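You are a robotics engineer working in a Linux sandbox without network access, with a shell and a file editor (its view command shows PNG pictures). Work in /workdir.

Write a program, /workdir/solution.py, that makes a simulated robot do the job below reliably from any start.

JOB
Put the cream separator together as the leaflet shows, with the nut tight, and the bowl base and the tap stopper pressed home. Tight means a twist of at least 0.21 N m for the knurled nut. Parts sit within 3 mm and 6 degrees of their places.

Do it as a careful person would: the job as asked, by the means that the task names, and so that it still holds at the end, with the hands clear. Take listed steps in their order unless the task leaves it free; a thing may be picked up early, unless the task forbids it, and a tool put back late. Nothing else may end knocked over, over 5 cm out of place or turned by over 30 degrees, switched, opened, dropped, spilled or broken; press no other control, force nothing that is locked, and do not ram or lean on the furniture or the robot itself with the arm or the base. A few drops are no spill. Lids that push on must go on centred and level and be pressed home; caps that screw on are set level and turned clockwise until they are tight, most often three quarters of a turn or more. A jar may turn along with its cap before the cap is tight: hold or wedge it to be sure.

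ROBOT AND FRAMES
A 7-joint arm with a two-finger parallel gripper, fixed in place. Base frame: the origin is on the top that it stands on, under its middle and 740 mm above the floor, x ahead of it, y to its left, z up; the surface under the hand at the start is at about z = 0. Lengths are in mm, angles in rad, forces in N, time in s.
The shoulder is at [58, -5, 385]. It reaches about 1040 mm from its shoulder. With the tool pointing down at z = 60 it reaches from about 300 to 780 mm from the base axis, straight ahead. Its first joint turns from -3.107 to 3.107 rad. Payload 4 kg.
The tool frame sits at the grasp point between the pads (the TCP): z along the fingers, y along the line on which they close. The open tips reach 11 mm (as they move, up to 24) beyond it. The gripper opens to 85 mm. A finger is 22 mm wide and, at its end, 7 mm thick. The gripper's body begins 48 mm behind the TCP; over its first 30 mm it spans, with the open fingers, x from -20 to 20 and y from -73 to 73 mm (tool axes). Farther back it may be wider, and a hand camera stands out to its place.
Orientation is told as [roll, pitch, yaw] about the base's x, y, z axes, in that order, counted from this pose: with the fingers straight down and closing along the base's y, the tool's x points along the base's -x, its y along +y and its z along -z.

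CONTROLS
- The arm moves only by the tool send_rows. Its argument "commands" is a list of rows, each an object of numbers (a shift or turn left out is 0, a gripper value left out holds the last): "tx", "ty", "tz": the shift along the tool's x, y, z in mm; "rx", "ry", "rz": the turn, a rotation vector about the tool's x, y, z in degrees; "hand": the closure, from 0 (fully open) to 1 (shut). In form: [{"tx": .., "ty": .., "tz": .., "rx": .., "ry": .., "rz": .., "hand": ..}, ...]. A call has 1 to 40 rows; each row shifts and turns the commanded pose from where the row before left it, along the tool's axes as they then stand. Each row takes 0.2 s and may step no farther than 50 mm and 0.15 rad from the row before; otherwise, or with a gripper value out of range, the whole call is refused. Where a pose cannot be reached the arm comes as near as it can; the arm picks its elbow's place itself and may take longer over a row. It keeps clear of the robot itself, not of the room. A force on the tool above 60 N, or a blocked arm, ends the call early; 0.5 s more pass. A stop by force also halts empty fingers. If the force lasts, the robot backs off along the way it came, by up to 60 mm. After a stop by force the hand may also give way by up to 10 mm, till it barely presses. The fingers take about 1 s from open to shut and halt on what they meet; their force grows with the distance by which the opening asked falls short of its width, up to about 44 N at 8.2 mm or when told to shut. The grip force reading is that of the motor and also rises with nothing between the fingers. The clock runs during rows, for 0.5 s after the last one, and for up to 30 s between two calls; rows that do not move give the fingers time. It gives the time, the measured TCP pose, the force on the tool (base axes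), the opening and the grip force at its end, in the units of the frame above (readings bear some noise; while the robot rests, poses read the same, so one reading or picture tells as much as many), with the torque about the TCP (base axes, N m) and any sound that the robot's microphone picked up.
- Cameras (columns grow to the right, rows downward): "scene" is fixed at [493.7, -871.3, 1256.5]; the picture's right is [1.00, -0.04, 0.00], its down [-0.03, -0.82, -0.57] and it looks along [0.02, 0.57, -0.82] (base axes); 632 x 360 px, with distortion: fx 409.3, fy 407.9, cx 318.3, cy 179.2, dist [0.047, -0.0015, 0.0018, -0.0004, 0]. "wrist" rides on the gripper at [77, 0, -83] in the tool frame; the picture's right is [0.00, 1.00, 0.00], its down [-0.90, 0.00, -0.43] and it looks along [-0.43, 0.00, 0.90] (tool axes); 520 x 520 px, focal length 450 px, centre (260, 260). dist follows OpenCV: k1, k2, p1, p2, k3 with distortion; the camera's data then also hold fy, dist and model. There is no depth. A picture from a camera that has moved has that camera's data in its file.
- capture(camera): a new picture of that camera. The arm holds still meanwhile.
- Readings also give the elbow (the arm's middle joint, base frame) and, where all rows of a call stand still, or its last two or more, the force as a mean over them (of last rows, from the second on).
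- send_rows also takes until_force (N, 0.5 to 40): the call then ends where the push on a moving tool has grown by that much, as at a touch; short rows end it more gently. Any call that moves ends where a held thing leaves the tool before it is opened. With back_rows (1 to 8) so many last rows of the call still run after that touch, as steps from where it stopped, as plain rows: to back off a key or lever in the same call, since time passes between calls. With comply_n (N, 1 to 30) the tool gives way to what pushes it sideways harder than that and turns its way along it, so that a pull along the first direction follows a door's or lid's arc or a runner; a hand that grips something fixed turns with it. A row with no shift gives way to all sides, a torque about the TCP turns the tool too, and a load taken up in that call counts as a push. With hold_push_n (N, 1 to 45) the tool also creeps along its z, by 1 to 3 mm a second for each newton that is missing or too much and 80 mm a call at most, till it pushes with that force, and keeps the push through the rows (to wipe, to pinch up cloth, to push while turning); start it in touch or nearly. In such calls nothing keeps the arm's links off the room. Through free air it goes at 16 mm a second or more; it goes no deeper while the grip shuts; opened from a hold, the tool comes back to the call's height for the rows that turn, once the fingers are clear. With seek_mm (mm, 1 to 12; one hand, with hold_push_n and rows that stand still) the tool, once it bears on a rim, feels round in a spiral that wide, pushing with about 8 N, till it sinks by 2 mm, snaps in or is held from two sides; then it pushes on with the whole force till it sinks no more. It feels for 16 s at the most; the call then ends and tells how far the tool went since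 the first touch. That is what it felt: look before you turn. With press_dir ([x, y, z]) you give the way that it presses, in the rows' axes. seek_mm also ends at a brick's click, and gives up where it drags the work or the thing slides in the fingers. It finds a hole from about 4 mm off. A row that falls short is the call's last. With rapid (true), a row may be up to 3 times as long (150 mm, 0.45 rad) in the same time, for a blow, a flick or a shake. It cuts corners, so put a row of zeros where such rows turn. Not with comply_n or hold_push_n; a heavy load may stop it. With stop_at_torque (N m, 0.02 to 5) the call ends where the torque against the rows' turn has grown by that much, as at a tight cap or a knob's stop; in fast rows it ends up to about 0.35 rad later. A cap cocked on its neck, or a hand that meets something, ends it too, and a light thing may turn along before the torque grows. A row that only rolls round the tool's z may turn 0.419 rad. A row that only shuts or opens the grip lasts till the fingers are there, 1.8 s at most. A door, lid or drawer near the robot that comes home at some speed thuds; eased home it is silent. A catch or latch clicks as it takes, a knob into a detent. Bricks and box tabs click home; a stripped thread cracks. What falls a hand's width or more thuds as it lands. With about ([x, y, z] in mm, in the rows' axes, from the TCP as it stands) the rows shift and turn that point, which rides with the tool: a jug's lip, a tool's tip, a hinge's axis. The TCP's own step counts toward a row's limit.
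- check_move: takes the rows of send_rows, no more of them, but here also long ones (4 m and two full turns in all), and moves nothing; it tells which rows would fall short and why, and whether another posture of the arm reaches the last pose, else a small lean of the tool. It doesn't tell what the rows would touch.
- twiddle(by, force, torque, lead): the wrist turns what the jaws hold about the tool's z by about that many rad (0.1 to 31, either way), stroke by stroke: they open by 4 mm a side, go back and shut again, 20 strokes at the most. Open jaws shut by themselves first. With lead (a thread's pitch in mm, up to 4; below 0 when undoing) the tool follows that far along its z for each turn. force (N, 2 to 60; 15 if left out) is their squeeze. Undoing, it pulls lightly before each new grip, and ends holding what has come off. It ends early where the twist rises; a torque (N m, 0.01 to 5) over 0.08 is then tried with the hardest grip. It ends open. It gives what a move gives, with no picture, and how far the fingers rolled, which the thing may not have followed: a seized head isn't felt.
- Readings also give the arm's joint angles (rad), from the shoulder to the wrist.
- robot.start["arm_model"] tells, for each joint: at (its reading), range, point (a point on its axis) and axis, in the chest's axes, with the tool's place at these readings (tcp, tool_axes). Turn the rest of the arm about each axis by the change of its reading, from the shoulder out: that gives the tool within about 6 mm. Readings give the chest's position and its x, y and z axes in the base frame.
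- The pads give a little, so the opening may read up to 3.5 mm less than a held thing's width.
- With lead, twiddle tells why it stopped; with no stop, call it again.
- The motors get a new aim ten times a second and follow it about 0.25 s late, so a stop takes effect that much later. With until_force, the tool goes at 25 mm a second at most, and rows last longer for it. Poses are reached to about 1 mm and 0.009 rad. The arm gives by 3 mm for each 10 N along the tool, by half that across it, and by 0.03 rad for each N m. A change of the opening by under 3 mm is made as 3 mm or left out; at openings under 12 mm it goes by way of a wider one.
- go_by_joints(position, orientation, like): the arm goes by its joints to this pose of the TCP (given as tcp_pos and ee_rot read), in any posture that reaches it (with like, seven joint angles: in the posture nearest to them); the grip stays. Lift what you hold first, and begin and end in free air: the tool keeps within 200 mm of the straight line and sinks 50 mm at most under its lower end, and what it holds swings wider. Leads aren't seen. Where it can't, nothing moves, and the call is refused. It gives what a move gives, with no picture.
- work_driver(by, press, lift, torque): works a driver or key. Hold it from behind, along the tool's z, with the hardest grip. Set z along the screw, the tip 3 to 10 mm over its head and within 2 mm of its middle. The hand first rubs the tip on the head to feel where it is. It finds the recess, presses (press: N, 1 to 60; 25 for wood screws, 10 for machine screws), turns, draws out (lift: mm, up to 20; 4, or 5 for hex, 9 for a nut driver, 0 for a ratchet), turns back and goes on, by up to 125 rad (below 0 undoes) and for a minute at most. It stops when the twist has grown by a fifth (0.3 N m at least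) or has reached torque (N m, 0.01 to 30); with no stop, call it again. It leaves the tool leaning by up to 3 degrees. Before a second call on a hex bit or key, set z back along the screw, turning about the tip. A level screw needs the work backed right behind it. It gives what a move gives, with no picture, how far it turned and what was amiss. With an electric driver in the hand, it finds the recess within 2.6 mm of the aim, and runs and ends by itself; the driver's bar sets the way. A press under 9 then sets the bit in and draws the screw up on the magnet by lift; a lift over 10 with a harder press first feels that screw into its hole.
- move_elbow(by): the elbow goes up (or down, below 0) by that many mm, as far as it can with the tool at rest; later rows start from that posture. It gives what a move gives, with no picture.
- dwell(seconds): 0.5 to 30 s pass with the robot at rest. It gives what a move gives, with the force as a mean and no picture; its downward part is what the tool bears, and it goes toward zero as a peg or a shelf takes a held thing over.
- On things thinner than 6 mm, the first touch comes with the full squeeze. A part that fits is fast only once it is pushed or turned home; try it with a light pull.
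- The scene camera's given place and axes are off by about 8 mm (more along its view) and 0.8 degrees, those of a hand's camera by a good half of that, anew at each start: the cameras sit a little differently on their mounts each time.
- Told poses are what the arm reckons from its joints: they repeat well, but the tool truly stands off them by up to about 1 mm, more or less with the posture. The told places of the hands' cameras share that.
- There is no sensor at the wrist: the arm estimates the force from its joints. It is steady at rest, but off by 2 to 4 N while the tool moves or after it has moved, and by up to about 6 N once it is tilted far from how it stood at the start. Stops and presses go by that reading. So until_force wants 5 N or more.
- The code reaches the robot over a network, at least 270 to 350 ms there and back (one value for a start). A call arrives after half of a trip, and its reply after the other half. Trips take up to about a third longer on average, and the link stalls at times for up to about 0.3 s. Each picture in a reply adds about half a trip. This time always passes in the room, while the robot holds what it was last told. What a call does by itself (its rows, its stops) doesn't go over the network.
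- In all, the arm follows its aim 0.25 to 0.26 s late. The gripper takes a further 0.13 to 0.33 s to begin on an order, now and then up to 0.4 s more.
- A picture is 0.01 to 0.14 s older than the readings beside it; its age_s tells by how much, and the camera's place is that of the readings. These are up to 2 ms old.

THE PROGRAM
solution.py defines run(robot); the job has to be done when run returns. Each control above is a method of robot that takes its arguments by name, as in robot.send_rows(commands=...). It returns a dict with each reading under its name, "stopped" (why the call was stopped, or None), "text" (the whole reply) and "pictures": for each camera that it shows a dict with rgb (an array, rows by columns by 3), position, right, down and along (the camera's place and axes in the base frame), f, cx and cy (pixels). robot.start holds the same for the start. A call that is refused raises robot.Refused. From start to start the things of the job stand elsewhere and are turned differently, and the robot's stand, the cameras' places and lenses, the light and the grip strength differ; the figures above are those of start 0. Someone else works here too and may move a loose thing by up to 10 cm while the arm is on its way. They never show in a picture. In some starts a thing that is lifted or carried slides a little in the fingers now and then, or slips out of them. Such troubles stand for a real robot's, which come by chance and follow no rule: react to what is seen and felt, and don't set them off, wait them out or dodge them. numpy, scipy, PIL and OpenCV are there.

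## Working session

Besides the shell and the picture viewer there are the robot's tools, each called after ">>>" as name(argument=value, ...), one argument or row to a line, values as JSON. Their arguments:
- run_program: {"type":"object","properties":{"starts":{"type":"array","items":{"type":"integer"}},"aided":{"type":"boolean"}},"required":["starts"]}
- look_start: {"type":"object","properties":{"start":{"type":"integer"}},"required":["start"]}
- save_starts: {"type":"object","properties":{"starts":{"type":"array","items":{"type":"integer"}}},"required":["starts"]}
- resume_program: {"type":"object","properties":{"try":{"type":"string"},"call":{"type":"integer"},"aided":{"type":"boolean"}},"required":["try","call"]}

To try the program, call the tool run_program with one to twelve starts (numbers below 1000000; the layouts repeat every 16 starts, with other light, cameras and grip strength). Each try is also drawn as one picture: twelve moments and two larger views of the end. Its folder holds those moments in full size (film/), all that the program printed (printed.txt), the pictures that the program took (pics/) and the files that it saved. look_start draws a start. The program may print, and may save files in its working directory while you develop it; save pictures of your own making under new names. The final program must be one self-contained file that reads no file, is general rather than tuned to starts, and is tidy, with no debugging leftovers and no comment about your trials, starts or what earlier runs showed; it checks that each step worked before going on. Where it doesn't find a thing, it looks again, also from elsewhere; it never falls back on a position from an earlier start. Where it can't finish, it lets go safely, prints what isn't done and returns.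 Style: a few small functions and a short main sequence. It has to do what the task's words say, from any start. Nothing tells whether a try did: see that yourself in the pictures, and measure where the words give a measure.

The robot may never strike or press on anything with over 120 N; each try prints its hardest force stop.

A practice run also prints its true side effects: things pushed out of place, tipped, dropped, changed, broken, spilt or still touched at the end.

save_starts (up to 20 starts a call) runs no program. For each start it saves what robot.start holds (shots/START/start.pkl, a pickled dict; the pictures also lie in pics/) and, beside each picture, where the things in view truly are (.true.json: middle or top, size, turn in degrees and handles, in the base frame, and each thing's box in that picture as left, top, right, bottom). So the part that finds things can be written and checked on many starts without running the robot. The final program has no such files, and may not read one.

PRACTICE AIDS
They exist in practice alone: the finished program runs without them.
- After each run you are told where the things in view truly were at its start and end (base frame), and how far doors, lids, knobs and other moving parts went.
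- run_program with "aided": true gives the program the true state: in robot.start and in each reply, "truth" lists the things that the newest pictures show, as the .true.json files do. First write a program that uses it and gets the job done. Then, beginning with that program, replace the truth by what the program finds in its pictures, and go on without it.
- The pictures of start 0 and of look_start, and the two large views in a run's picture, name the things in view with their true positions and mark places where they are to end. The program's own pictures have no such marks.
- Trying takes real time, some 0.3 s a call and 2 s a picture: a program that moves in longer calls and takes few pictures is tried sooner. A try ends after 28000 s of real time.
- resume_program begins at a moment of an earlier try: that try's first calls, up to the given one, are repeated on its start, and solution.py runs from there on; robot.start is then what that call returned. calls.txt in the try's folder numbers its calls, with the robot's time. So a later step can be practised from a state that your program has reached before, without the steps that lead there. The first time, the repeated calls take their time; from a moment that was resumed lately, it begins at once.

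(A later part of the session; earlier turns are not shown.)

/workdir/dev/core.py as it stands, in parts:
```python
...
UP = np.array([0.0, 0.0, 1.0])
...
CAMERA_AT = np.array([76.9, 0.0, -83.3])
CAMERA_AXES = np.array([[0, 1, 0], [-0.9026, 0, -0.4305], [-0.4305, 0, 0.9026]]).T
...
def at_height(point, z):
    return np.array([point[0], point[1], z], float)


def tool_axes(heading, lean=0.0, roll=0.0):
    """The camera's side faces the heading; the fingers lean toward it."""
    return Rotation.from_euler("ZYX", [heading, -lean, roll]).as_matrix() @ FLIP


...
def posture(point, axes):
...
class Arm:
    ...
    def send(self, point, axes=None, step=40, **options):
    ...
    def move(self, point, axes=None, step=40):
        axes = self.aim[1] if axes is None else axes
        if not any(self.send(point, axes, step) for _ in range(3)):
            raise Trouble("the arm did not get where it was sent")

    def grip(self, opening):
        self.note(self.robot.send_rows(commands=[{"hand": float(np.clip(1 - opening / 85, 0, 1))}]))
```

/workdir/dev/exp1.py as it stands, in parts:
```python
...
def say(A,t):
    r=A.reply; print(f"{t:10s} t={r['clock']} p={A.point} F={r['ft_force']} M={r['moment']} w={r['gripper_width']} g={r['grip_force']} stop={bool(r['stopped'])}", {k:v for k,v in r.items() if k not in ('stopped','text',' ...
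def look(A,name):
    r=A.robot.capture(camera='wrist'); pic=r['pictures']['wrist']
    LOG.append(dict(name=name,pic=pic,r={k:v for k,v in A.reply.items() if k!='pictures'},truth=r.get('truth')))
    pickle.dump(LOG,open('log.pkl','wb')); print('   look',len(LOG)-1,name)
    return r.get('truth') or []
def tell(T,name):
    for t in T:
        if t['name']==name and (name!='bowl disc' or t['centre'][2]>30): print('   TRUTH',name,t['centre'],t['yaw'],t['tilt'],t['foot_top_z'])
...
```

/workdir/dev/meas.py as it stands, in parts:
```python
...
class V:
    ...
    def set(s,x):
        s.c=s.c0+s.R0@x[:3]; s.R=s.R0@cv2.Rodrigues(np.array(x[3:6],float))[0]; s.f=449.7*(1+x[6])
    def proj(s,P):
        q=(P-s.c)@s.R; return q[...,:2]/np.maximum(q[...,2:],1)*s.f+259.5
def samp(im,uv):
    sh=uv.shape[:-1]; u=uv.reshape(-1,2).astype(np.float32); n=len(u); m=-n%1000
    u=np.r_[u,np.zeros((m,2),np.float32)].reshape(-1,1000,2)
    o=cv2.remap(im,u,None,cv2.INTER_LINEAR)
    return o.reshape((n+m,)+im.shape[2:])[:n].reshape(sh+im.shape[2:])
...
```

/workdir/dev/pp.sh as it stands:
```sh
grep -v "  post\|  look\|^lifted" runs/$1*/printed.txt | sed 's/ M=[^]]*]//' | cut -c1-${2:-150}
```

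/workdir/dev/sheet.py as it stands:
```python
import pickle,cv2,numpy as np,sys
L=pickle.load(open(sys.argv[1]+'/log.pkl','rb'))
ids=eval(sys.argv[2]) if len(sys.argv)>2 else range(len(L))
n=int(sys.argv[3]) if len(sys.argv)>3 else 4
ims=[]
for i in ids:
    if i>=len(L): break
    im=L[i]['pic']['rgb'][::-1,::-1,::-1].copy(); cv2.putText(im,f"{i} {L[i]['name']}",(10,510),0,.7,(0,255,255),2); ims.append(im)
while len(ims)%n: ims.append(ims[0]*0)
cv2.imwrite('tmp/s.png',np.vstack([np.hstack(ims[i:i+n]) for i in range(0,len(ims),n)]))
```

```bash
cd /workdir && cut -c1-170 runs/020*/printed.txt | grep -v "look" | head -42; python3 dev/sheet.py runs/020_start0 "range(15)" 5; python3 -c "
import cv2,numpy as np
cv2.imwrite('tmp/a.png',cv2.resize(np.hstack([cv2.imread(f'runs/020_start0/hand{k}.png')[20:290,120:420] for k in (0,1)]),None,fx=2.5,fy=2.5,interpolation=cv2.INTER_CUBIC))"
```

```text
milk spout down t=625.0 p=[591.1 147.1  45.6] F=[-2.1, 0.2, 0.2] M=[-0.11, -0.19, 0.11] w=17.5 g=0.1 stop=False 
   post [553.86  -0.     0.66   0.95] [0.209, 1.031, -0.105, 1.454, 0.147, 0.668, 0.84]
grip       t=626.8 p=[590.9 147.1  45.9] F=[-1.4, 0.2, 0.7] M=[-0.1, -0.12, 0.02] w=4.5 g=39.8 stop=False 
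   TRUTH milk spout [568.0, 175.0, 21.0] -72.0 0 [0.0, 42.0]
lifted     t=631.2 p=[591.2 147.4 219.3] F=[-1.5, 0.8, -0.9] M=[-0.27, -0.18, -0.08] w=4.5 g=40.6 stop=False 
   TRUTH milk spout [504.0, 17.0, 174.0] 163.0 0 [153.0, 195.0]
   expect z 118.921685799008 post [412.     0.     0.47  -0.98] [0.328, 0.534, 0.421, 1.951, -0.325, 0.719, -0.665]
seat       t=643.1 p=[468.   13.5 116.4] F=[-1.7, 0.2, 1.1] M=[-0.11, 0.1, 0.11] w=4.5 g=40.1 stop=True 
open       t=644.5 p=[467.3  12.7 116.3] F=[-2.7, -1.6, 0.4] M=[-0.11, 0.07, 0.11] w=13.6 g=0.1 stop=False 
   TRUTH milk spout [504.0, 17.0, 92.0] 163.0 0 [71.0, 112.0]
cream spout down t=656.5 p=[765.6 359.9  48.9] F=[0.1, -0.7, -0.8] M=[0.02, 0.06, 0.05] w=17.8 g=0.0 stop=False 
   post [690.01   0.42   0.78  -0.98] [0.693, 1.356, 0.363, 0.735, -0.051, 0.744, -0.773]
grip       t=658.1 p=[765.5 359.8  48.7] F=[0.1, -1.0, -0.9] M=[-0.07, 0.07, 0.05] w=5.6 g=41.8 stop=False 
   TRUTH cream spout [761.0, 389.0, 23.0] 147.0 1 [-2.0, 48.0]
lifted     t=662.1 p=[765.3 359.5 219.8] F=[1.0, -1.1, -0.4] M=[0.11, 0.28, -0.1] w=5.6 g=42.5 stop=False 
   TRUTH cream spout [541.0, 60.0, 182.0] -55.0 1 [158.0, 207.0]
   expect z 158.4904362122843 post [610.38  -0.24   1.36   2.69] [-0.314, 1.063, -0.815, 1.157, 0.37, 1.473, 2.236]
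seat       t=672.9 p=[548.5  88.6 159.5] F=[-1.1, -1.5, 1.3] M=[0.14, -0.18, 0.01] w=5.6 g=41.8 stop=True 
open       t=674.3 p=[548.4  88.8 159.5] F=[-1.1, -1.3, 1.3] M=[0.16, -0.14, 0.02] w=14.0 g=0.0 stop=False 
   TRUTH cream spout [540.0, 61.0, 132.0] -58.0 4 [103.0, 161.0]
float chamber down t=688.9 p=[418.  -27.8  43.9] F=[-1.1, -1.4, 2.0] M=[0.06, -0.03, 0.11] w=17.8 g=0.4 stop=False 
   post [364.07   0.     0.15  -0.71] [-0.058, 0.843, 0.033, 2.159, -0.195, 0.14, -0.517]
grip       t=690.5 p=[419.1 -27.9  43.9] F=[-0.6, 0.0, 0.7] M=[-0.18, 0.1, -0.07] w=5.2 g=41.7 stop=False 
   TRUTH float chamber [381.0, -66.0, 19.0] 47.0 0 [0.0, 37.0]
lifted     t=695.0 p=[420.4 -27.3 239.9] F=[-1.0, 0.9, -1.4] M=[-0.07, -0.13, 0.04] w=5.2 g=41.7 stop=False 
   TRUTH float chamber [512.0, 46.0, 197.0] 97.0 0 [178.0, 216.0]
   expect z 192.92168579900803 post [474.62  -0.     0.76  -0.12] [0.171, 0.562, -0.061, 1.737, 0.037, 0.845, -0.15]
seat       t=702.8 p=[508.1 100.4 187. ] F=[-1.2, -0.9, 3.9] M=[-0.06, 0.11, 0.0] w=5.2 g=41.5 stop=False 
open       t=704.6 p=[508.2 100.5 187. ] F=[-0.7, -0.1, -0.1] M=[-0.1, 0.06, -0.01] w=14.0 g=0.0 stop=False 
   TRUTH float chamber [513.0, 46.0, 162.0] 97.0 0 [143.0, 180.0]
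float down t=719.5 p=[890.3 198.   38.8] F=[-1.3, -0.2, -0.2] M=[0.01, -0.1, -0.02] w=26.9 g=0.0 stop=False 
   post [698.46   0.01   0.53  -0.01] [0.223, 1.408, -0.038, 0.663, 0.075, 0.517, -0.049]
grip       t=721.1 p=[890.3 197.8  38.1] F=[-0.9, -0.3, 0.0] M=[-0.03, -0.03, -0.08] w=13.6 g=36.1 stop=False 
   TRUTH float [901.0, 201.0, 11.0] 142.0 0 [0.0, 23.0]
lifted     t=725.2 p=[889.9 198.5 240.3] F=[-1.3, -1.0, -0.3] M=[-0.02, -0.21, -0.08] w=13.6 g=36.0 stop=False 
   TRUTH float [513.0, 43.0, 207.0] -134.0 0 [195.0, 218.0]
   expect z 198.37943697311084 post [499.47  -0.59   1.05   2.35] [-0.803, 0.918, -0.965, 1.621, 0.201, 1.005, 1.627]
seat       t=733.3 p=[514.3  32.4 191. ] F=[-0.1, 0.0, 2.8] M=[-0.15, 0.01, 0.05] w=13.6 g=36.2 stop=False 
open       t=734.7 p=[514.   32.4 190.8] F=[-1.0, 0.3, 3.1] M=[-0.08, 0.03, 0.12] w=22.0 g=0.0 stop=False 
   TRUTH float [515.0, 44.0, 165.0] -133.0 0 [153.0, 176.0]
milk tank down t=748.2 p=[299.1 -96.8  72.8] F=[0.3, 0.8, 0.0] M=[-0.28, 0.16, 0.06] w=18.5 g=0.0 stop=False 
   post 0 [-0.346, 0.738, 0.056, 2.484, 0.429, -0.086, -0.826]
```

View /workdir/tmp/s.png

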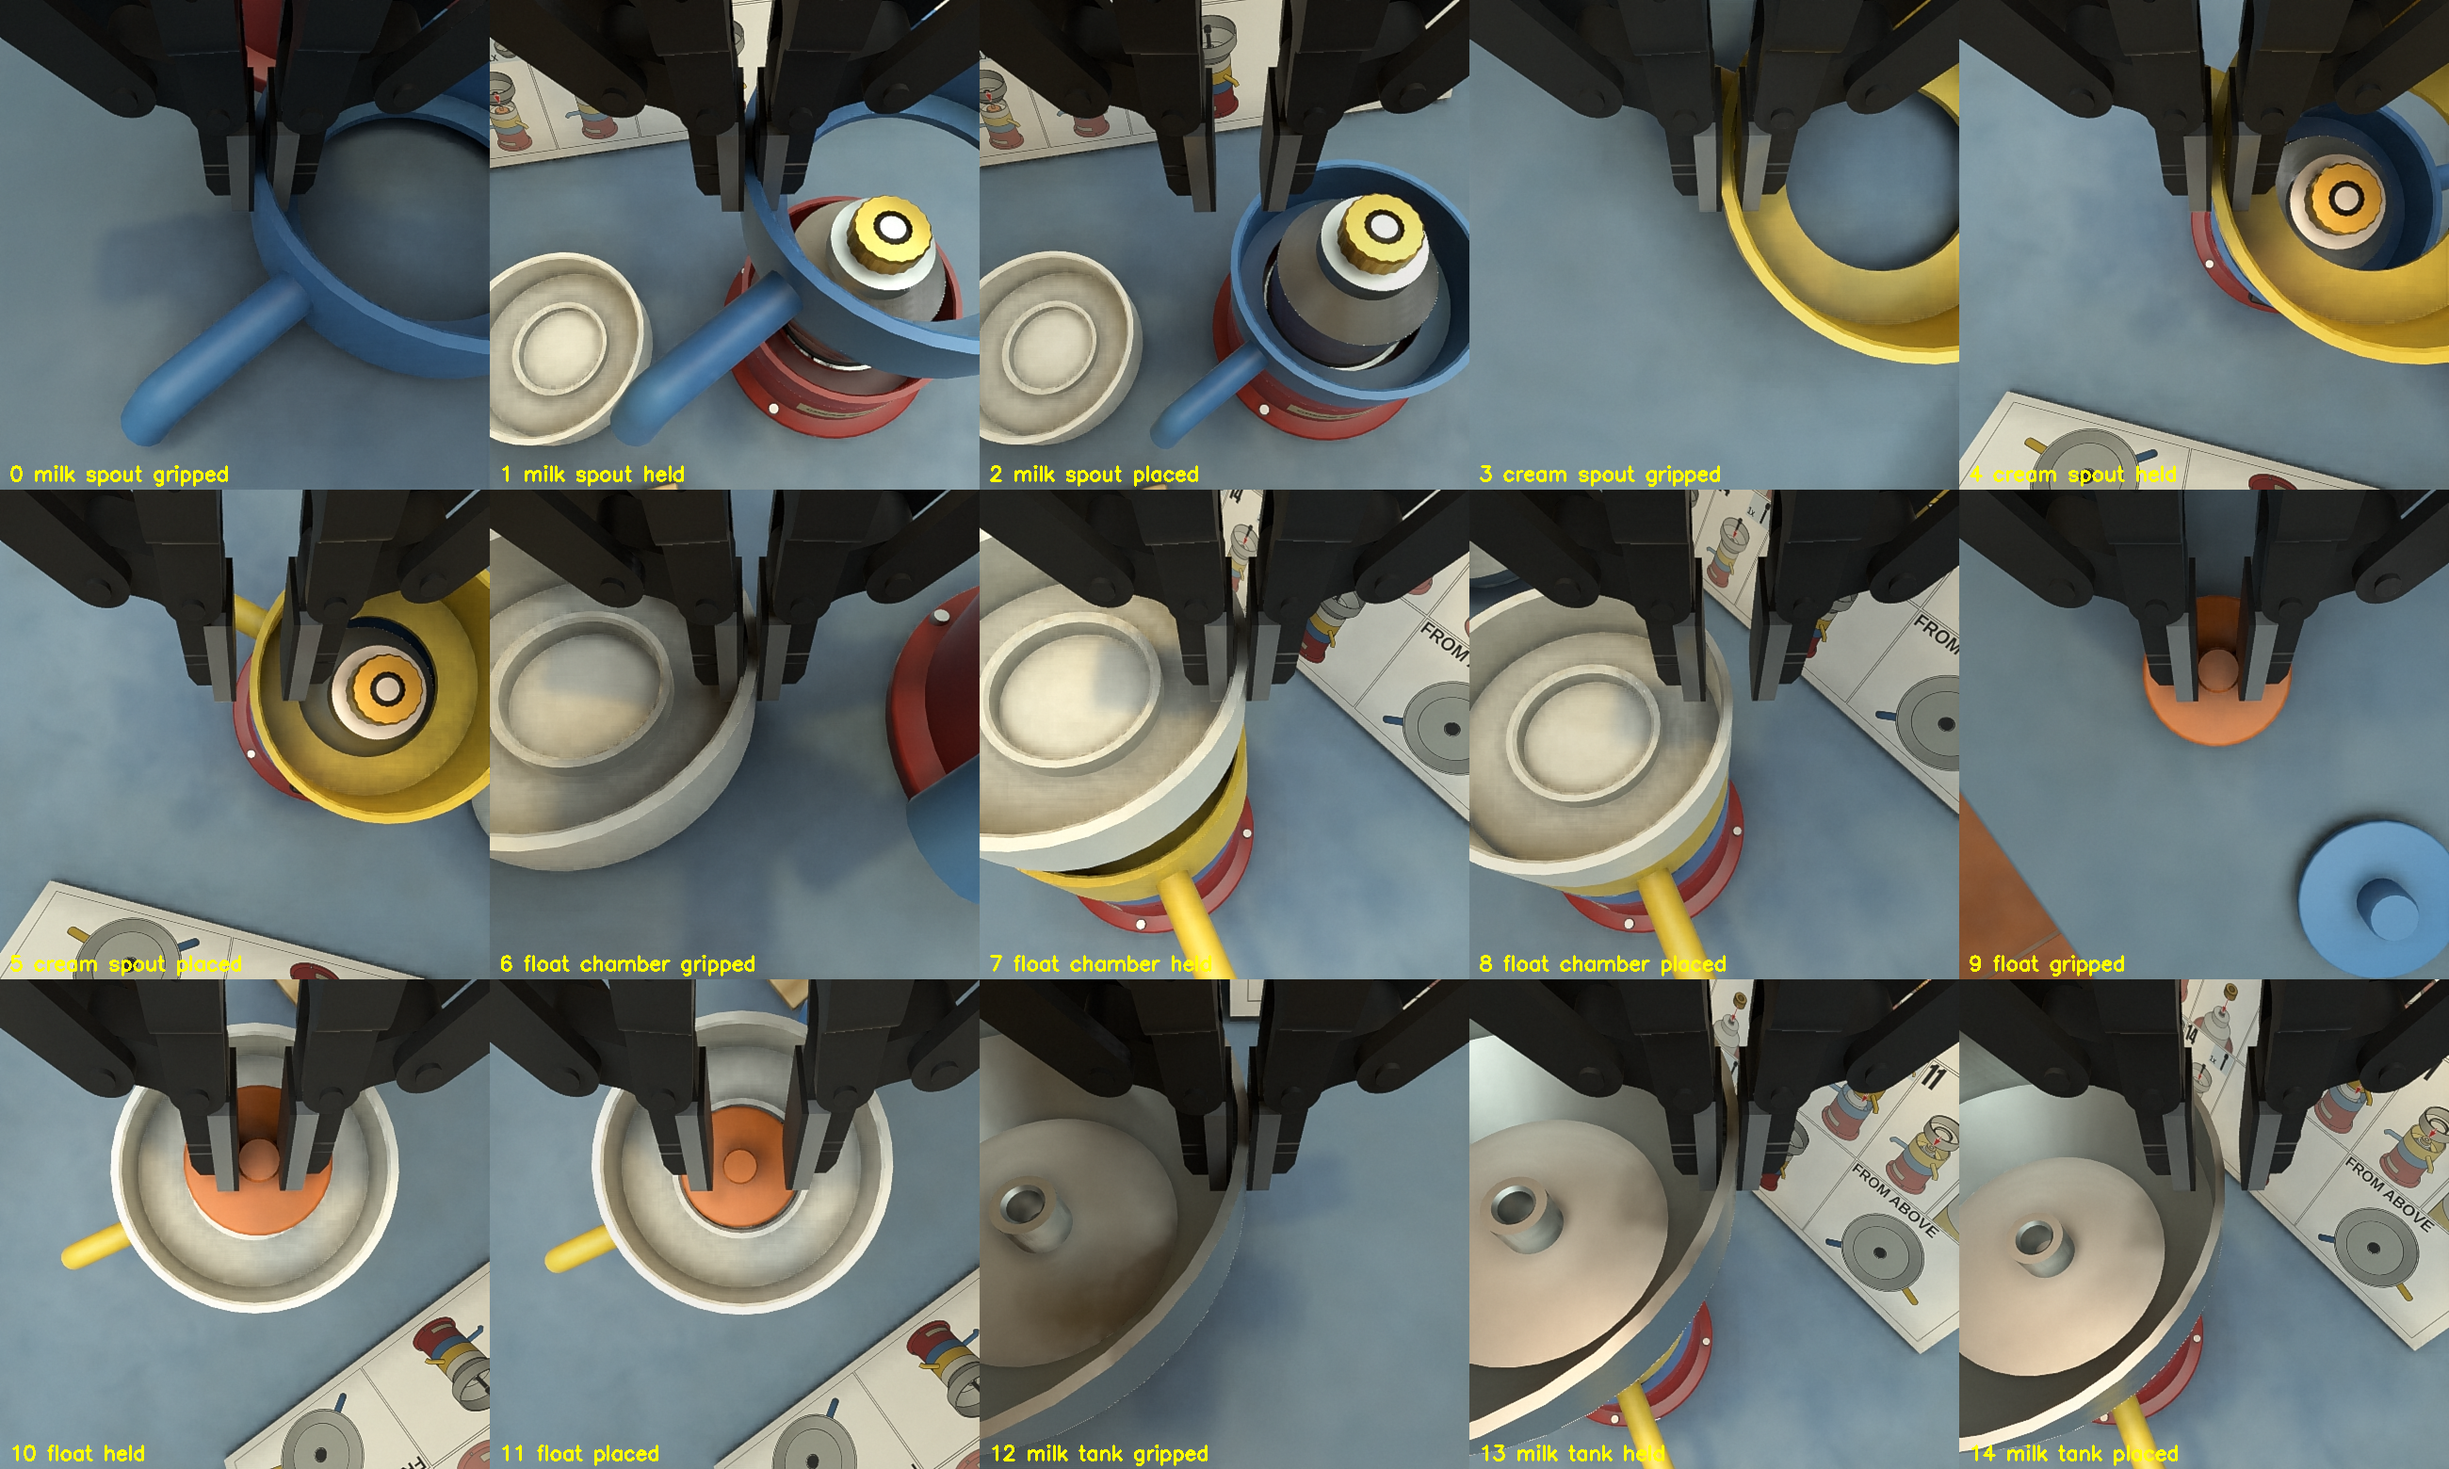

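View /workdir/tmp/a.png

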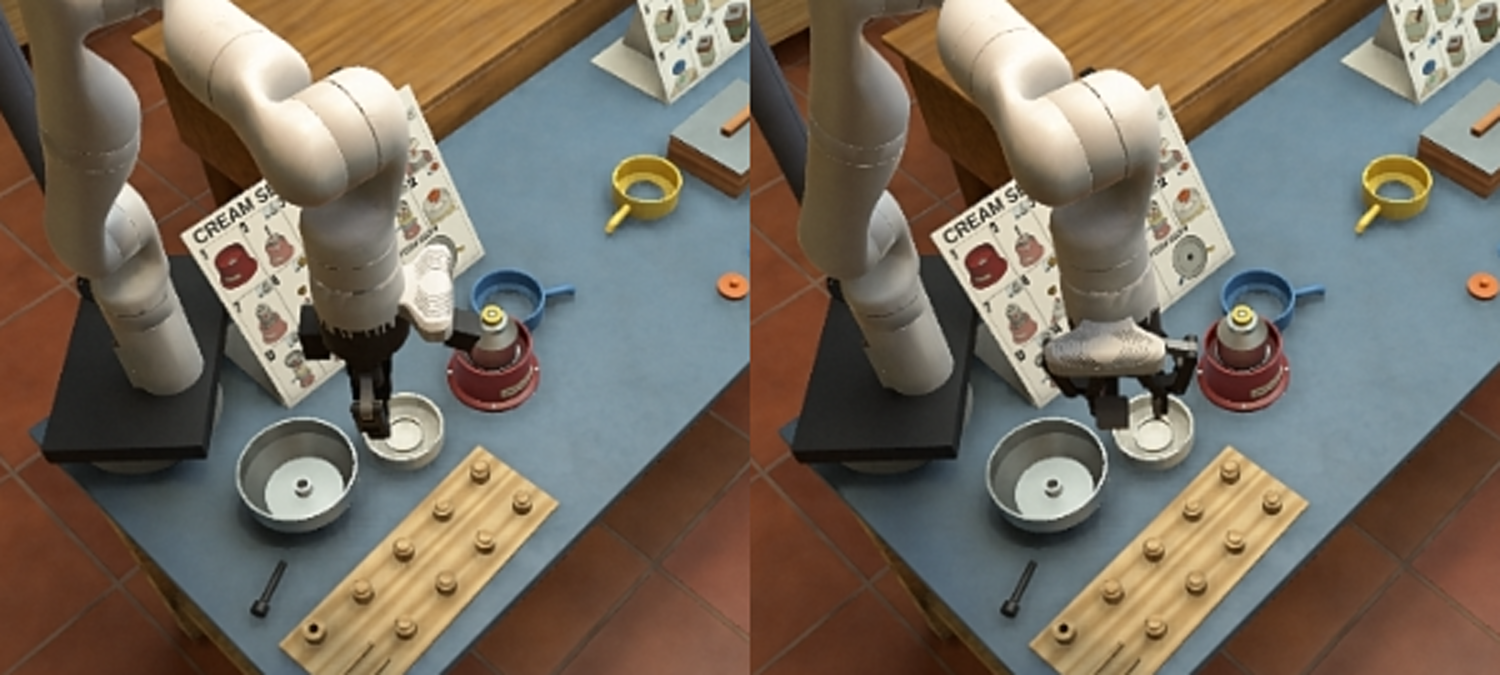

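```bash
cd /workdir && tail -1 runs/020*/calls.txt; cat dev/core.py dev/exp1.py > solution.py; cat >> solution.py <<'E'
def run(robot):
    A=Arm(robot); d=np.radians
    A.move(at_height(A.point,330)); A.grip(85)
    A.move([215,-330,330],tool_axes(-1.1))
    c=np.array([211,-296,9.])
    for hd,lean,dist in ((-1.1,0.0,170),(0.2,0.3,170),(-2.4,0.3,170),(-1.1,0.0,300)):
        R=tool_axes(hd,lean); p=c-R@CAMERA_AT-R@CAMERA_AXES[:,2]*dist
        A.send(p+UP*80,R); A.send(p,R); T=look(A,'stopper'); say(A,'v'); print(A.reply['joint angles']); A.send(p+UP*80,R)
    print([t for t in T if 'stopper' in t['name']])
    for t in robot.capture(camera='scene')['truth']: print(t)
E
```

```text
357 764.0 s capture
```

>>> resume_program(
  try="020_start0",
  call=357,
  aided=true,
)

```text
start 0: the program ran to its end; ended at 800 s after 21 calls; force stops 0; side effects: none; picture: runs/021_start0/film.png
truly, at the start (base frame, mm): sealing ring middle [333.0, -416.0, 20.0], turned 48.0 degrees; milk distributor middle [424.0, 105.0, 28.0], turned 39.0 degrees; bowl disc middle [389.0, -361.0, 27.0], turned 48.0 degrees; bowl disc middle [441.0, -303.0, 27.0], turned 48.0 degrees; bowl disc middle [493.0, -245.0, 27.0], turned 48.0 degrees; bowl disc middle [546.0, -187.0, 27.0], turned 48.0 degrees; bowl disc middle [333.0, -311.0, 27.0], turned 48.0 degrees; bowl disc middle [385.0, -253.0, 27.0], turned 48.0 degrees; bowl disc middle [437.0, -195.0, 27.0], turned 48.0 degrees; top disc middle [489.0, -137.0, 31.0], turned 48.0 degrees; bowl hood middle [584.0, -52.0, 34.0], turned 51.0 degrees; milk spout middle [567.0, 176.0, 21.0], turned -72.0 degrees; cream spout middle [765.0, 391.0, 23.0], turned 140.0 degrees; float chamber middle [381.0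, -66.0, 19.0], turned 47.0 degrees; float middle [901.0, 200.0, 12.0], turned 141.0 degrees; milk tank middle [244.0, -152.0, 37.0], turned 47.0 degrees
truly, at the end (base frame, mm): milk spout middle [505.0, 19.0, 92.0], turned 163.0 degrees; cream spout middle [538.0, 61.0, 128.0], turned -58.0 degrees; float chamber middle [514.0, 46.0, 162.0], turned 97.0 degrees; milk tank middle [513.0, 47.0, 210.0], turned 99.0 degrees; tap stopper middle [211.0, -296.0, 9.0], turned 7.0 degrees; draining board middle [412.0, -279.0, 18.0], turned 48.0 degrees
   look 0 stopper
v          t=775.2 p=[ 209.4 -292.3   79.2] F=[-0.3, -0.1, -0.8] M=[-0.11, -0.01, -0.02] w=85.0 g=0.1 stop=False 
[-1.143, 0.73, -0.052, 2.257, 0.202, 0.162, -0.199]
   look 1 stopper
v          t=782.3 p=[ 187.5 -300.5   74.2] F=[0.6, 0.1, -0.3] M=[-0.13, 0.23, -0.05] w=85.0 g=0.1 stop=False 
[-1.838, 0.876, -0.527, 2.265, 0.761, 0.145, 0.918]
   look 2 stopper
v          t=791.0 p=[ 229.4 -280.    74.8] F=[-0.5, 1.1, -0.6] M=[-0.25, 0.0, -0.04] w=85.0 g=0.0 stop=False 
[-0.257, 0.892, 0.689, 2.299, -1.119, 0.244, -0.548]
   look 3 stopper
v          t=797.5 p=[ 234.8 -342.7  196.4] F=[-0.9, 0.4, -0.1] M=[-0.19, 0.0, -0.09] w=85.0 g=0.0 stop=False 
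[-0.621, 0.55, 0.675, 2.028, -0.51, 0.738, 0.511]
[{'name': 'tap stopper', 'centre': [211.0, -296.0, 9.0], 'size': [22.0, 22.0, 80.0], 'yaw': 7.0, 'tilt': 86, 'foot_top_z': [-7.0, 25.0]}]
{'name': 'milk spout', 'centre': [505.0, 19.0, 92.0], 'size': [114.0, 172.0, 41.0], 'yaw': 163.0, 'tilt': 0, 'foot_top_z': [71.0, 112.0]}
{'name': 'cream spout', 'centre': [538.0, 61.0, 128.0], 'size': [114.0, 172.0, 45.0], 'yaw': -58.0, 'tilt': 0, 'foot_top_z': [105.0, 150.0]}
{'name': 'float chamber', 'centre': [514.0, 46.0, 162.0], 'size': [114.0, 114.0, 37.0], 'yaw': 97.0, 'tilt': 0, 'foot_top_z': [143.0, 180.0]}
{'name': 'milk tank', 'centre': [513.0, 47.0, 210.0], 'size': [160.0, 160.0, 73.0], 'yaw': 99.0, 'tilt': 0, 'foot_top_z': [173.0, 246.0]}
{'name': 'tap stopper', 'centre': [211.0, -296.0, 9.0], 'size': [22.0, 22.0, 80.0], 'yaw': 7.0, 'tilt': 86, 'foot_top_z': [-7.0, 25.0]}
{'name': 'draining board', 'centre': [412.0, -279.0, 18.0], 'size': [390.0, 148.0, 36.0], 'yaw': 48.0, 'tilt': 0, 'foot_top_z': [0.0, 36.0]}
```

```bash
cd /workdir && python3 dev/sheet.py runs/021_start0 "range(4)" 4
```

```text
(no output)
```

View /workdir/tmp/s.png

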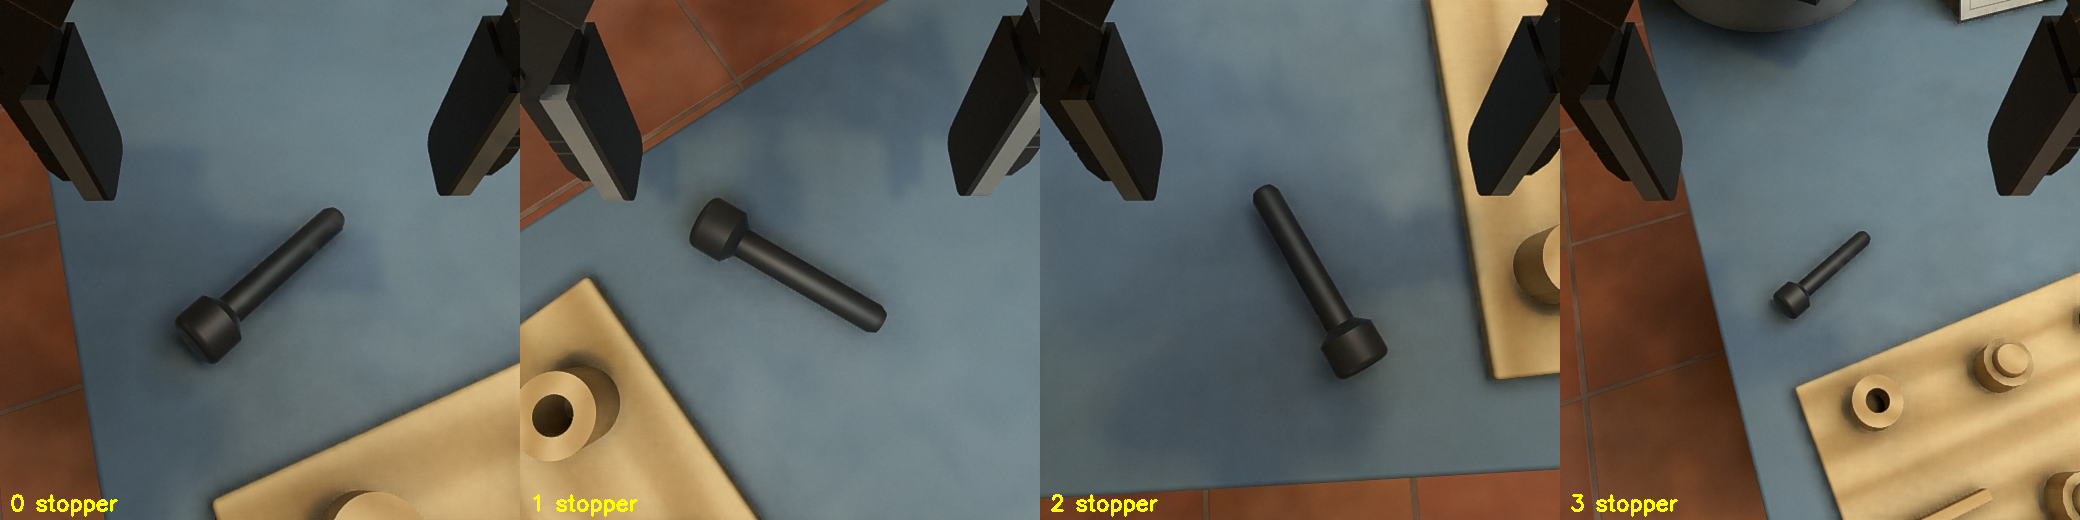

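```bash
cd /workdir && cat > tmp/t.py <<'E'
exec(open('dev/meas.py').read())
L=pickle.load(open('runs/021_start0/log.pkl','rb')); x=np.load('tmp/cal0_cc.npy'); print(x)
out=[]
for l in L[:3]:
    v=V(l); v.set(x)
    g=np.arange(-50,50,0.125); h=np.arange(-16,16,0.125)
    a=np.radians(76); u=np.array([np.cos(a),np.sin(a),-0.07]); w=np.array([-np.sin(a),np.cos(a),0])
    P=np.array([211,-296,9])+g[None,:,None]*u+h[:,None,None]*w
    im=samp(v.rgb,v.proj(P)).copy()
    for k in range(0,800,80): im[:12,k]=255
    for k in range(-2,3): im[128+k*40,:12]=255
    out.append(im[::-1])
cv2.imwrite('tmp/s.png',np.vstack(out)[...,::-1])
E
python3 tmp/t.py
```

```text
[ 3.95  3.73 -4.8  -0.01  0.    0.01  0.  ]
```

View /workdir/tmp/s.png

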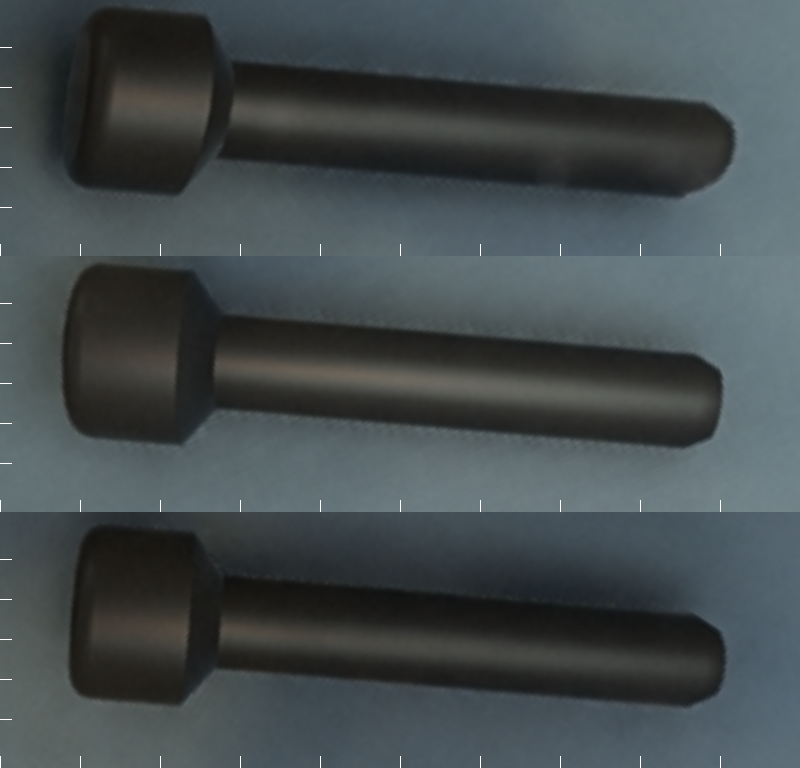

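```bash
cd /workdir && cat dev/core.py dev/exp1.py > solution.py; cat >> solution.py <<'E'
def run(robot):
    A=Arm(robot); d=np.radians
    A.move(at_height(A.point,330)); A.grip(38)
    g=np.array([200.5,-326.5,11.]); R=tool_axes(d(-108.7),-0.5)
    p=g-R[:,2]*(24-8)
    A.move(at_height(p,330),R); A.move(p+UP*40); look(A,'before'); A.send(p,until_force=8); say(A,'down'); print(A.reply['joint angles'],posture(p,R))
    A.grip(0); say(A,'grip'); look(A,'gripped'); A.move(p+UP*30,step=10); A.move(at_height(p,330))
    R=tool_axes(-1.4,1.0); T=np.array([513,47,0])
    p=T+UP*(201+72)-R[:,2]*16
    A.move(at_height(p,360),R); A.move(p+UP*10); tell(look(A,'held'),'tap stopper'); print(A.reply['joint angles'],posture(p,R))
    A.send(p-UP*25,step=5,until_force=6); say(A,'in'); tell(look(A,'in'),'tap stopper')
    A.grip(36); tell(look(A,'open'),'tap stopper'); A.move(A.point+UP*60); tell(look(A,'away'),'tap stopper')
    A.grip(0); R=tool_axes(0.1); A.move(T+UP*330,R); A.move(T+UP*305,R)
    for f in (10,20,30,40):
        A.send(T+UP*255,step=5,until_force=f); say(A,f'press {f}'); A.move(T+UP*305); tell(look(A,'pressed'),'tap stopper')
E
```

```text
(no output)
```

>>> resume_program(
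  try="020_start0",
  call=357,
  aided=true,
)

```text
start 0: the program ran to its end; ended at 823 s after 35 calls; force stops 0; side effects: none; picture: runs/022_start0/film.png
truly, at the start (base frame, mm): sealing ring middle [333.0, -416.0, 20.0], turned 48.0 degrees; milk distributor middle [424.0, 105.0, 28.0], turned 39.0 degrees; bowl disc middle [389.0, -361.0, 27.0], turned 48.0 degrees; bowl disc middle [441.0, -303.0, 27.0], turned 48.0 degrees; bowl disc middle [493.0, -245.0, 27.0], turned 48.0 degrees; bowl disc middle [546.0, -187.0, 27.0], turned 48.0 degrees; bowl disc middle [333.0, -311.0, 27.0], turned 48.0 degrees; bowl disc middle [385.0, -253.0, 27.0], turned 48.0 degrees; bowl disc middle [437.0, -195.0, 27.0], turned 48.0 degrees; top disc middle [489.0, -137.0, 31.0], turned 48.0 degrees; bowl hood middle [584.0, -52.0, 34.0], turned 51.0 degrees; milk spout middle [567.0, 176.0, 21.0], turned -72.0 degrees; cream spout middle [765.0, 391.0, 23.0], turned 140.0 degrees; float chamber middle [381.0, -66.0, 19.0], turned 47.0 degrees; float middle [901.0, 200.0, 12.0], turned 141.0 degrees; milk tank middle [244.0, -152.0, 37.0], turned 47.0 degrees
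truly, at the end (base frame, mm): milk spout middle [505.0, 19.0, 92.0], turned 163.0 degrees; cream spout middle [538.0, 61.0, 128.0], turned -58.0 degrees; float chamber middle [514.0, 46.0, 162.0], turned 97.0 degrees; milk tank middle [514.0, 47.0, 210.0], turned 99.0 degrees; tap stopper middle [514.0, 47.0, 223.0], turned 93.0 degrees; cream separator leaflet middle [290.0, 208.0, 133.0], turned 45.0 degrees; draining board middle [412.0, -279.0, 18.0], turned 48.0 degrees
   look 0 before
down       t=779.3 p=[ 197.2 -334.2   25.5] F=[-0.6, -0.7, 0.7] M=[-0.06, 0.02, 0.1] w=38.1 g=0.0 stop=False 
[-1.449, 1.068, -0.091, 1.7, -0.22, 0.827, -0.326] (np.float64(491.25362312699747), np.float64(-0.323746991268919), np.float64(0.8441403187278244), np.float64(-0.24526286525442292))
grip       t=781.1 p=[ 197.2 -334.3   26.4] F=[-2.3, -2.0, 3.6] M=[0.03, 0.05, 0.0] w=21.7 g=43.8 stop=False 
   look 1 gripped
   look 2 held
   TRUTH tap stopper [514.0, 47.0, 251.0] 93.0 1 [210.0, 291.0]
[0.565, 0.789, -0.161, 1.581, 0.916, 1.534, -2.529] (np.float64(520.9046380986573), np.float64(0.8459507057446533), np.float64(1.4464644007182916), np.float64(-2.4877564325274566))
in         t=795.5 p=[511.3  60.8 266.2] F=[0.6, 0.3, -0.1] M=[-0.09, 0.14, -0.32] w=21.7 g=43.5 stop=True 
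   look 3 in
   TRUTH tap stopper [514.0, 47.0, 224.0] 93.0 0 [184.0, 264.0]
   look 4 open
   TRUTH tap stopper [514.0, 47.0, 224.0] 93.0 0 [184.0, 264.0]
   look 5 away
   TRUTH tap stopper [514.0, 47.0, 224.0] 93.0 0 [184.0, 264.0]
press 10   t=809.4 p=[514.  47. 288.] F=[-1.2, 0.8, 0.5] M=[-0.3, -0.03, -0.13] w=0.0 g=33.5 stop=True 
   look 6 pressed
   TRUTH tap stopper [514.0, 47.0, 224.0] 93.0 0 [184.0, 264.0]
press 20   t=813.1 p=[513.1  47.1 287. ] F=[-0.3, -0.1, 0.5] M=[-0.19, 0.13, -0.13] w=0.0 g=31.5 stop=True {'heard': 'snap'}
   look 7 pressed
   TRUTH tap stopper [514.0, 46.0, 223.0] 93.0 0 [183.0, 263.0]
press 30   t=817.2 p=[512.3  46.  287.1] F=[-1.0, 0.6, 1.2] M=[-0.15, 0.03, -0.01] w=0.0 g=31.6 stop=True 
   look 8 pressed
   TRUTH tap stopper [514.0, 47.0, 223.0] 93.0 0 [183.0, 263.0]
press 40   t=821.3 p=[513.3  47.6 286.9] F=[-2.5, 0.4, 3.6] M=[-0.15, -0.19, -0.06] w=0.0 g=34.0 stop=True 
   look 9 pressed
   TRUTH tap stopper [514.0, 47.0, 223.0] 93.0 0 [183.0, 263.0]
```

```bash
cd /workdir && dev/pp.sh 022 200 | head -12; python3 dev/sheet.py runs/022_start0 "[0,1,2,3,5,9]" 3
```

```text
down       t=779.3 p=[ 197.2 -334.2   25.5] F=[-0.6, -0.7, 0.7] w=38.1 g=0.0 stop=False 
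[-1.449, 1.068, -0.091, 1.7, -0.22, 0.827, -0.326] (np.float64(491.25362312699747), np.float64(-0.323746991268919), np.float64(0.8441403187278244), np.float64(-0.24526286525442292))
grip       t=781.1 p=[ 197.2 -334.3   26.4] F=[-2.3, -2.0, 3.6] w=21.7 g=43.8 stop=False 
   TRUTH tap stopper [514.0, 47.0, 251.0] 93.0 1 [210.0, 291.0]
[0.565, 0.789, -0.161, 1.581, 0.916, 1.534, -2.529] (np.float64(520.9046380986573), np.float64(0.8459507057446533), np.float64(1.4464644007182916), np.float64(-2.4877564325274566))
in         t=795.5 p=[511.3  60.8 266.2] F=[0.6, 0.3, -0.1] w=21.7 g=43.5 stop=True 
   TRUTH tap stopper [514.0, 47.0, 224.0] 93.0 0 [184.0, 264.0]
   TRUTH tap stopper [514.0, 47.0, 224.0] 93.0 0 [184.0, 264.0]
   TRUTH tap stopper [514.0, 47.0, 224.0] 93.0 0 [184.0, 264.0]
press 10   t=809.4 p=[514.  47. 288.] F=[-1.2, 0.8, 0.5] w=0.0 g=33.5 stop=True 
   TRUTH tap stopper [514.0, 47.0, 224.0] 93.0 0 [184.0, 264.0]
press 20   t=813.1 p=[513.1  47.1 287. ] F=[-0.3, -0.1, 0.5] w=0.0 g=31.5 stop=True {'heard': 'snap'}
```

View /workdir/tmp/s.png

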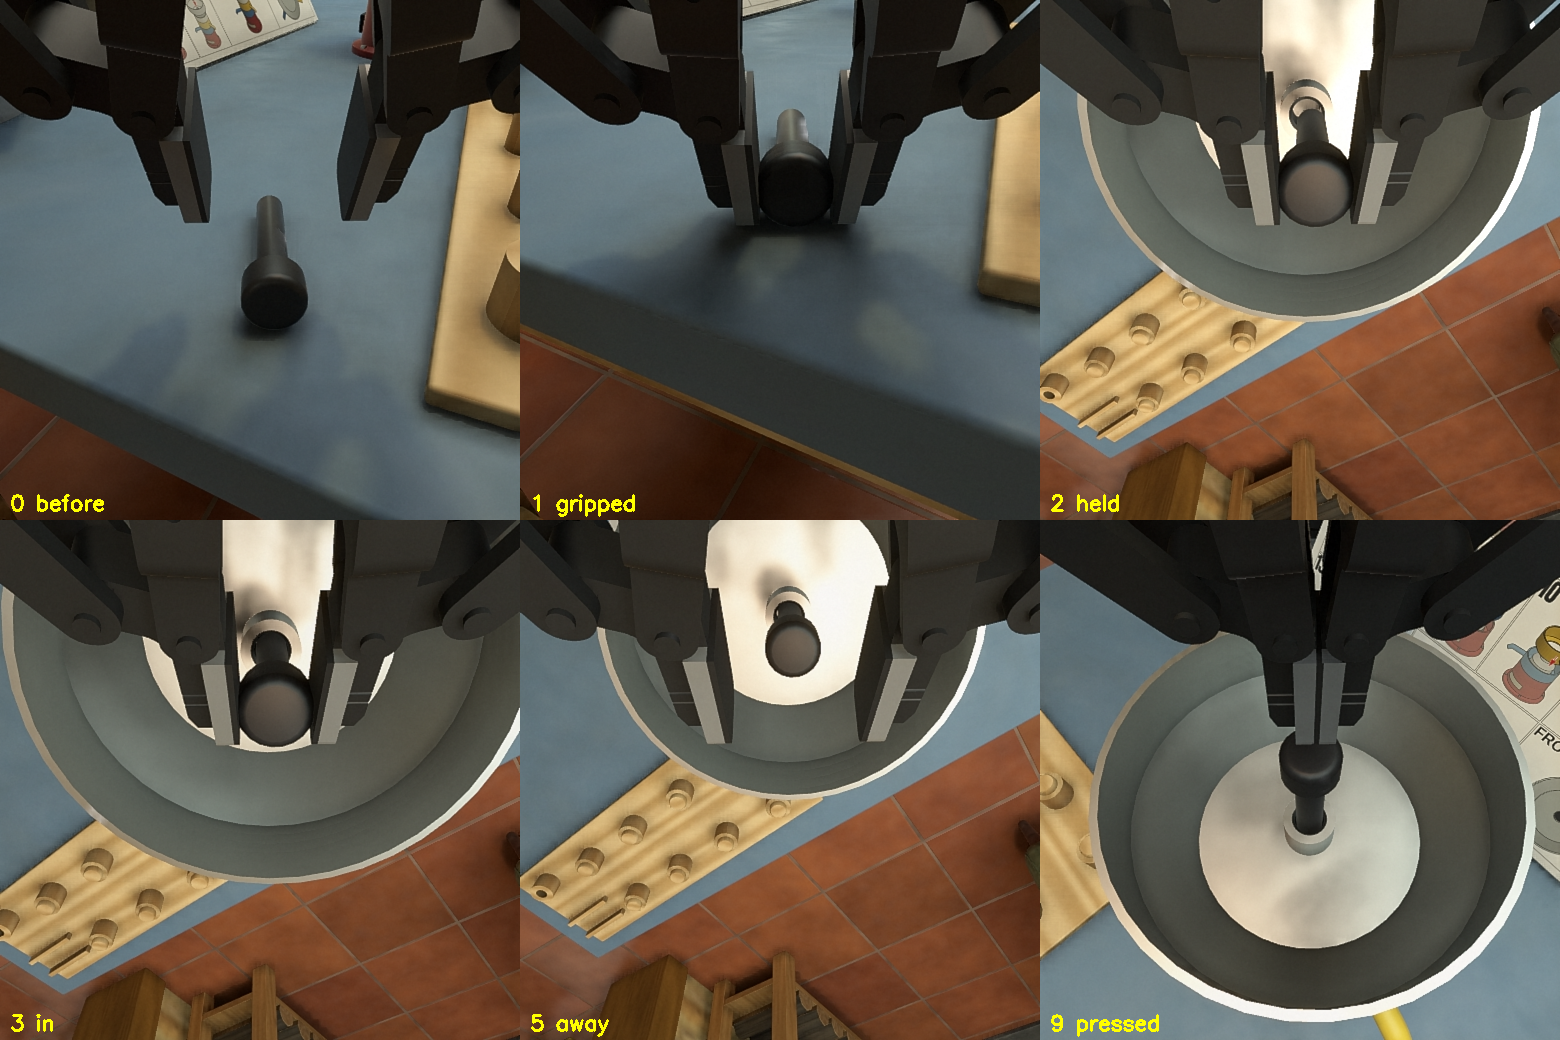

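>>> save_starts(
  starts=[100,117,134,151,168,185],
)

```text
shots/100: start.pkl, pics/000_scene.true.json, pics/000_wrist.true.json
shots/117: start.pkl, pics/000_scene.true.json, pics/000_wrist.true.json
shots/134: start.pkl, pics/000_scene.true.json, pics/000_wrist.true.json
shots/151: start.pkl, pics/000_scene.true.json, pics/000_wrist.true.json
shots/168: start.pkl, pics/000_scene.true.json, pics/000_wrist.true.json
shots/185: start.pkl, pics/000_scene.true.json, pics/000_wrist.true.json
```

```bash
cd /workdir && cat > tmp/t.py <<'E'
import pickle,numpy as np,os
from scipy.spatial.transform import Rotation
np.set_printoptions(precision=3,suppress=True,linewidth=200)
for s in sorted(map(int,os.listdir('shots'))):
    st=pickle.load(open(f'shots/{s}/start.pkl','rb')); p=st['pictures']['wrist']
    T=Rotation.from_euler('xyz',st['ee_rot']).as_matrix()@np.diag([-1.,1,-1])
    print(s,T.T@(np.array(p['position'])-st['tcp_pos']),T.T@p['along'],p['f'],p['cx'],p['cy'],p['rgb'].shape,[k for k in p if k not in('rgb','position','right','down','along','f','cx','cy')],st['tcp_pos'])
print(p['position'],p['right'])
E
python3 tmp/t.py
```

```text
0 [ 77.234  -0.4   -83.155] [-0.43   0.002  0.903] 449.7 260.0 260.0 (520, 520, 3) ['age_s'] [450.0, 94.8, 369.9]
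1 [ 77.099   0.454 -83.2  ] [-0.43  -0.     0.903] 449.7 260.0 260.0 (520, 520, 3) ['age_s'] [419.5, -214.8, 291.0]
2 [ 76.8  -0.7 -83.1] [-0.43   0.001  0.903] 449.7 260.0 260.0 (520, 520, 3) ['age_s'] [492.3, 253.2, 310.5]
3 [ 76.533  -0.6   -83.353] [-0.429  0.001  0.903] 449.7 260.0 260.0 (520, 520, 3) ['age_s'] [469.9, 12.2, 375.5]
4 [ 76.567   0.    -83.447] [-0.432  0.002  0.902] 449.7 260.0 260.0 (520, 520, 3) ['age_s'] [472.3, -293.6, 314.0]
5 [ 76.399   0.653 -83.2  ] [-0.43  -0.001  0.903] 449.7 260.0 260.0 (520, 520, 3) ['age_s'] [329.8, -309.3, 272.2]
6 [ 76.434  -0.4   -83.253] [-0.429 -0.     0.903] 449.7 260.0 260.0 (520, 520, 3) ['age_s'] [415.5, -272.9, 305.7]
7 [ 76.301  -0.247 -83.4  ] [-0.43  -0.     0.903] 449.7 260.0 260.0 (520, 520, 3) ['age_s'] [333.5, -392.0, 277.9]
8 [ 76.599   0.453 -83.1  ] [-0.431 -0.002  0.902] 449.7 260.0 260.0 (520, 520, 3) ['age_s'] [452.3, 300.9, 361.5]
9 [ 77.1     0.334 -83.201] [-0.431  0.     0.903] 449.7 260.0 260.0 (520, 520, 3) ['age_s'] [291.9, -355.8, 372.1]
10 [ 77.8  -0.4 -83.2] [-0.428  0.001  0.904] 449.7 260.0 260.0 (520, 520, 3) ['age_s'] [502.4, 143.5, 369.2]
11 [ 77.8   0.1 -83.4] [-0.43  -0.001  0.903] 449.7 260.0 260.0 (520, 520, 3) ['age_s'] [311.5, -279.0, 295.4]
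12 [ 77.3     0.255 -83.3  ] [-0.431  0.001  0.902] 449.7 260.0 260.0 (520, 520, 3) ['age_s'] [444.5, 312.4, 352.4]
13 [ 76.4     0.253 -83.5  ] [-0.429  0.     0.903] 449.7 260.0 260.0 (520, 520, 3) ['age_s'] [528.6, -125.0, 272.1]
14 [ 76.5     0.033 -83.4  ] [-0.43   0.001  0.903] 449.7 260.0 260.0 (520, 520, 3) ['age_s'] [292.3, -458.1, 317.9]
15 [ 76.85    0.598 -83.13 ] [-0.432  0.001  0.902] 449.7 260.0 260.0 (520, 520, 3) ['age_s'] [543.3, 23.4, 284.0]
100 [ 77.4    -0.145 -83.3  ] [-0.433 -0.     0.901] 449.7 260.0 260.0 (520, 520, 3) ['age_s'] [465.0, -267.5, 311.1]
117 [ 77.233  -0.2   -83.455] [-0.428  0.001  0.904] 449.7 260.0 260.0 (520, 520, 3) ['age_s'] [541.7, 77.5, 294.5]
134 [ 76.4   0.1 -83.3] [-0.431  0.001  0.903] 449.7 260.0 260.0 (520, 520, 3) ['age_s'] [531.9, -112.3, 364.0]
151 [ 76.8   0.9 -83.2] [-0.43  -0.001  0.903] 449.7 260.0 260.0 (520, 520, 3) ['age_s'] [425.7, 136.1, 327.3]
168 [ 77.001  -0.446 -83.1  ] [-0.432 -0.     0.902] 449.7 260.0 260.0 (520, 520, 3) ['age_s'] [424.1, -343.4, 337.5]
185 [ 77.034   0.4   -83.254] [-0.429 -0.     0.903] 449.7 260.0 260.0 (520, 520, 3) ['age_s'] [464.6, -281.6, 342.4]
[ 387.4 -281.2  425.5] [-0.001  1.    -0.001]
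```

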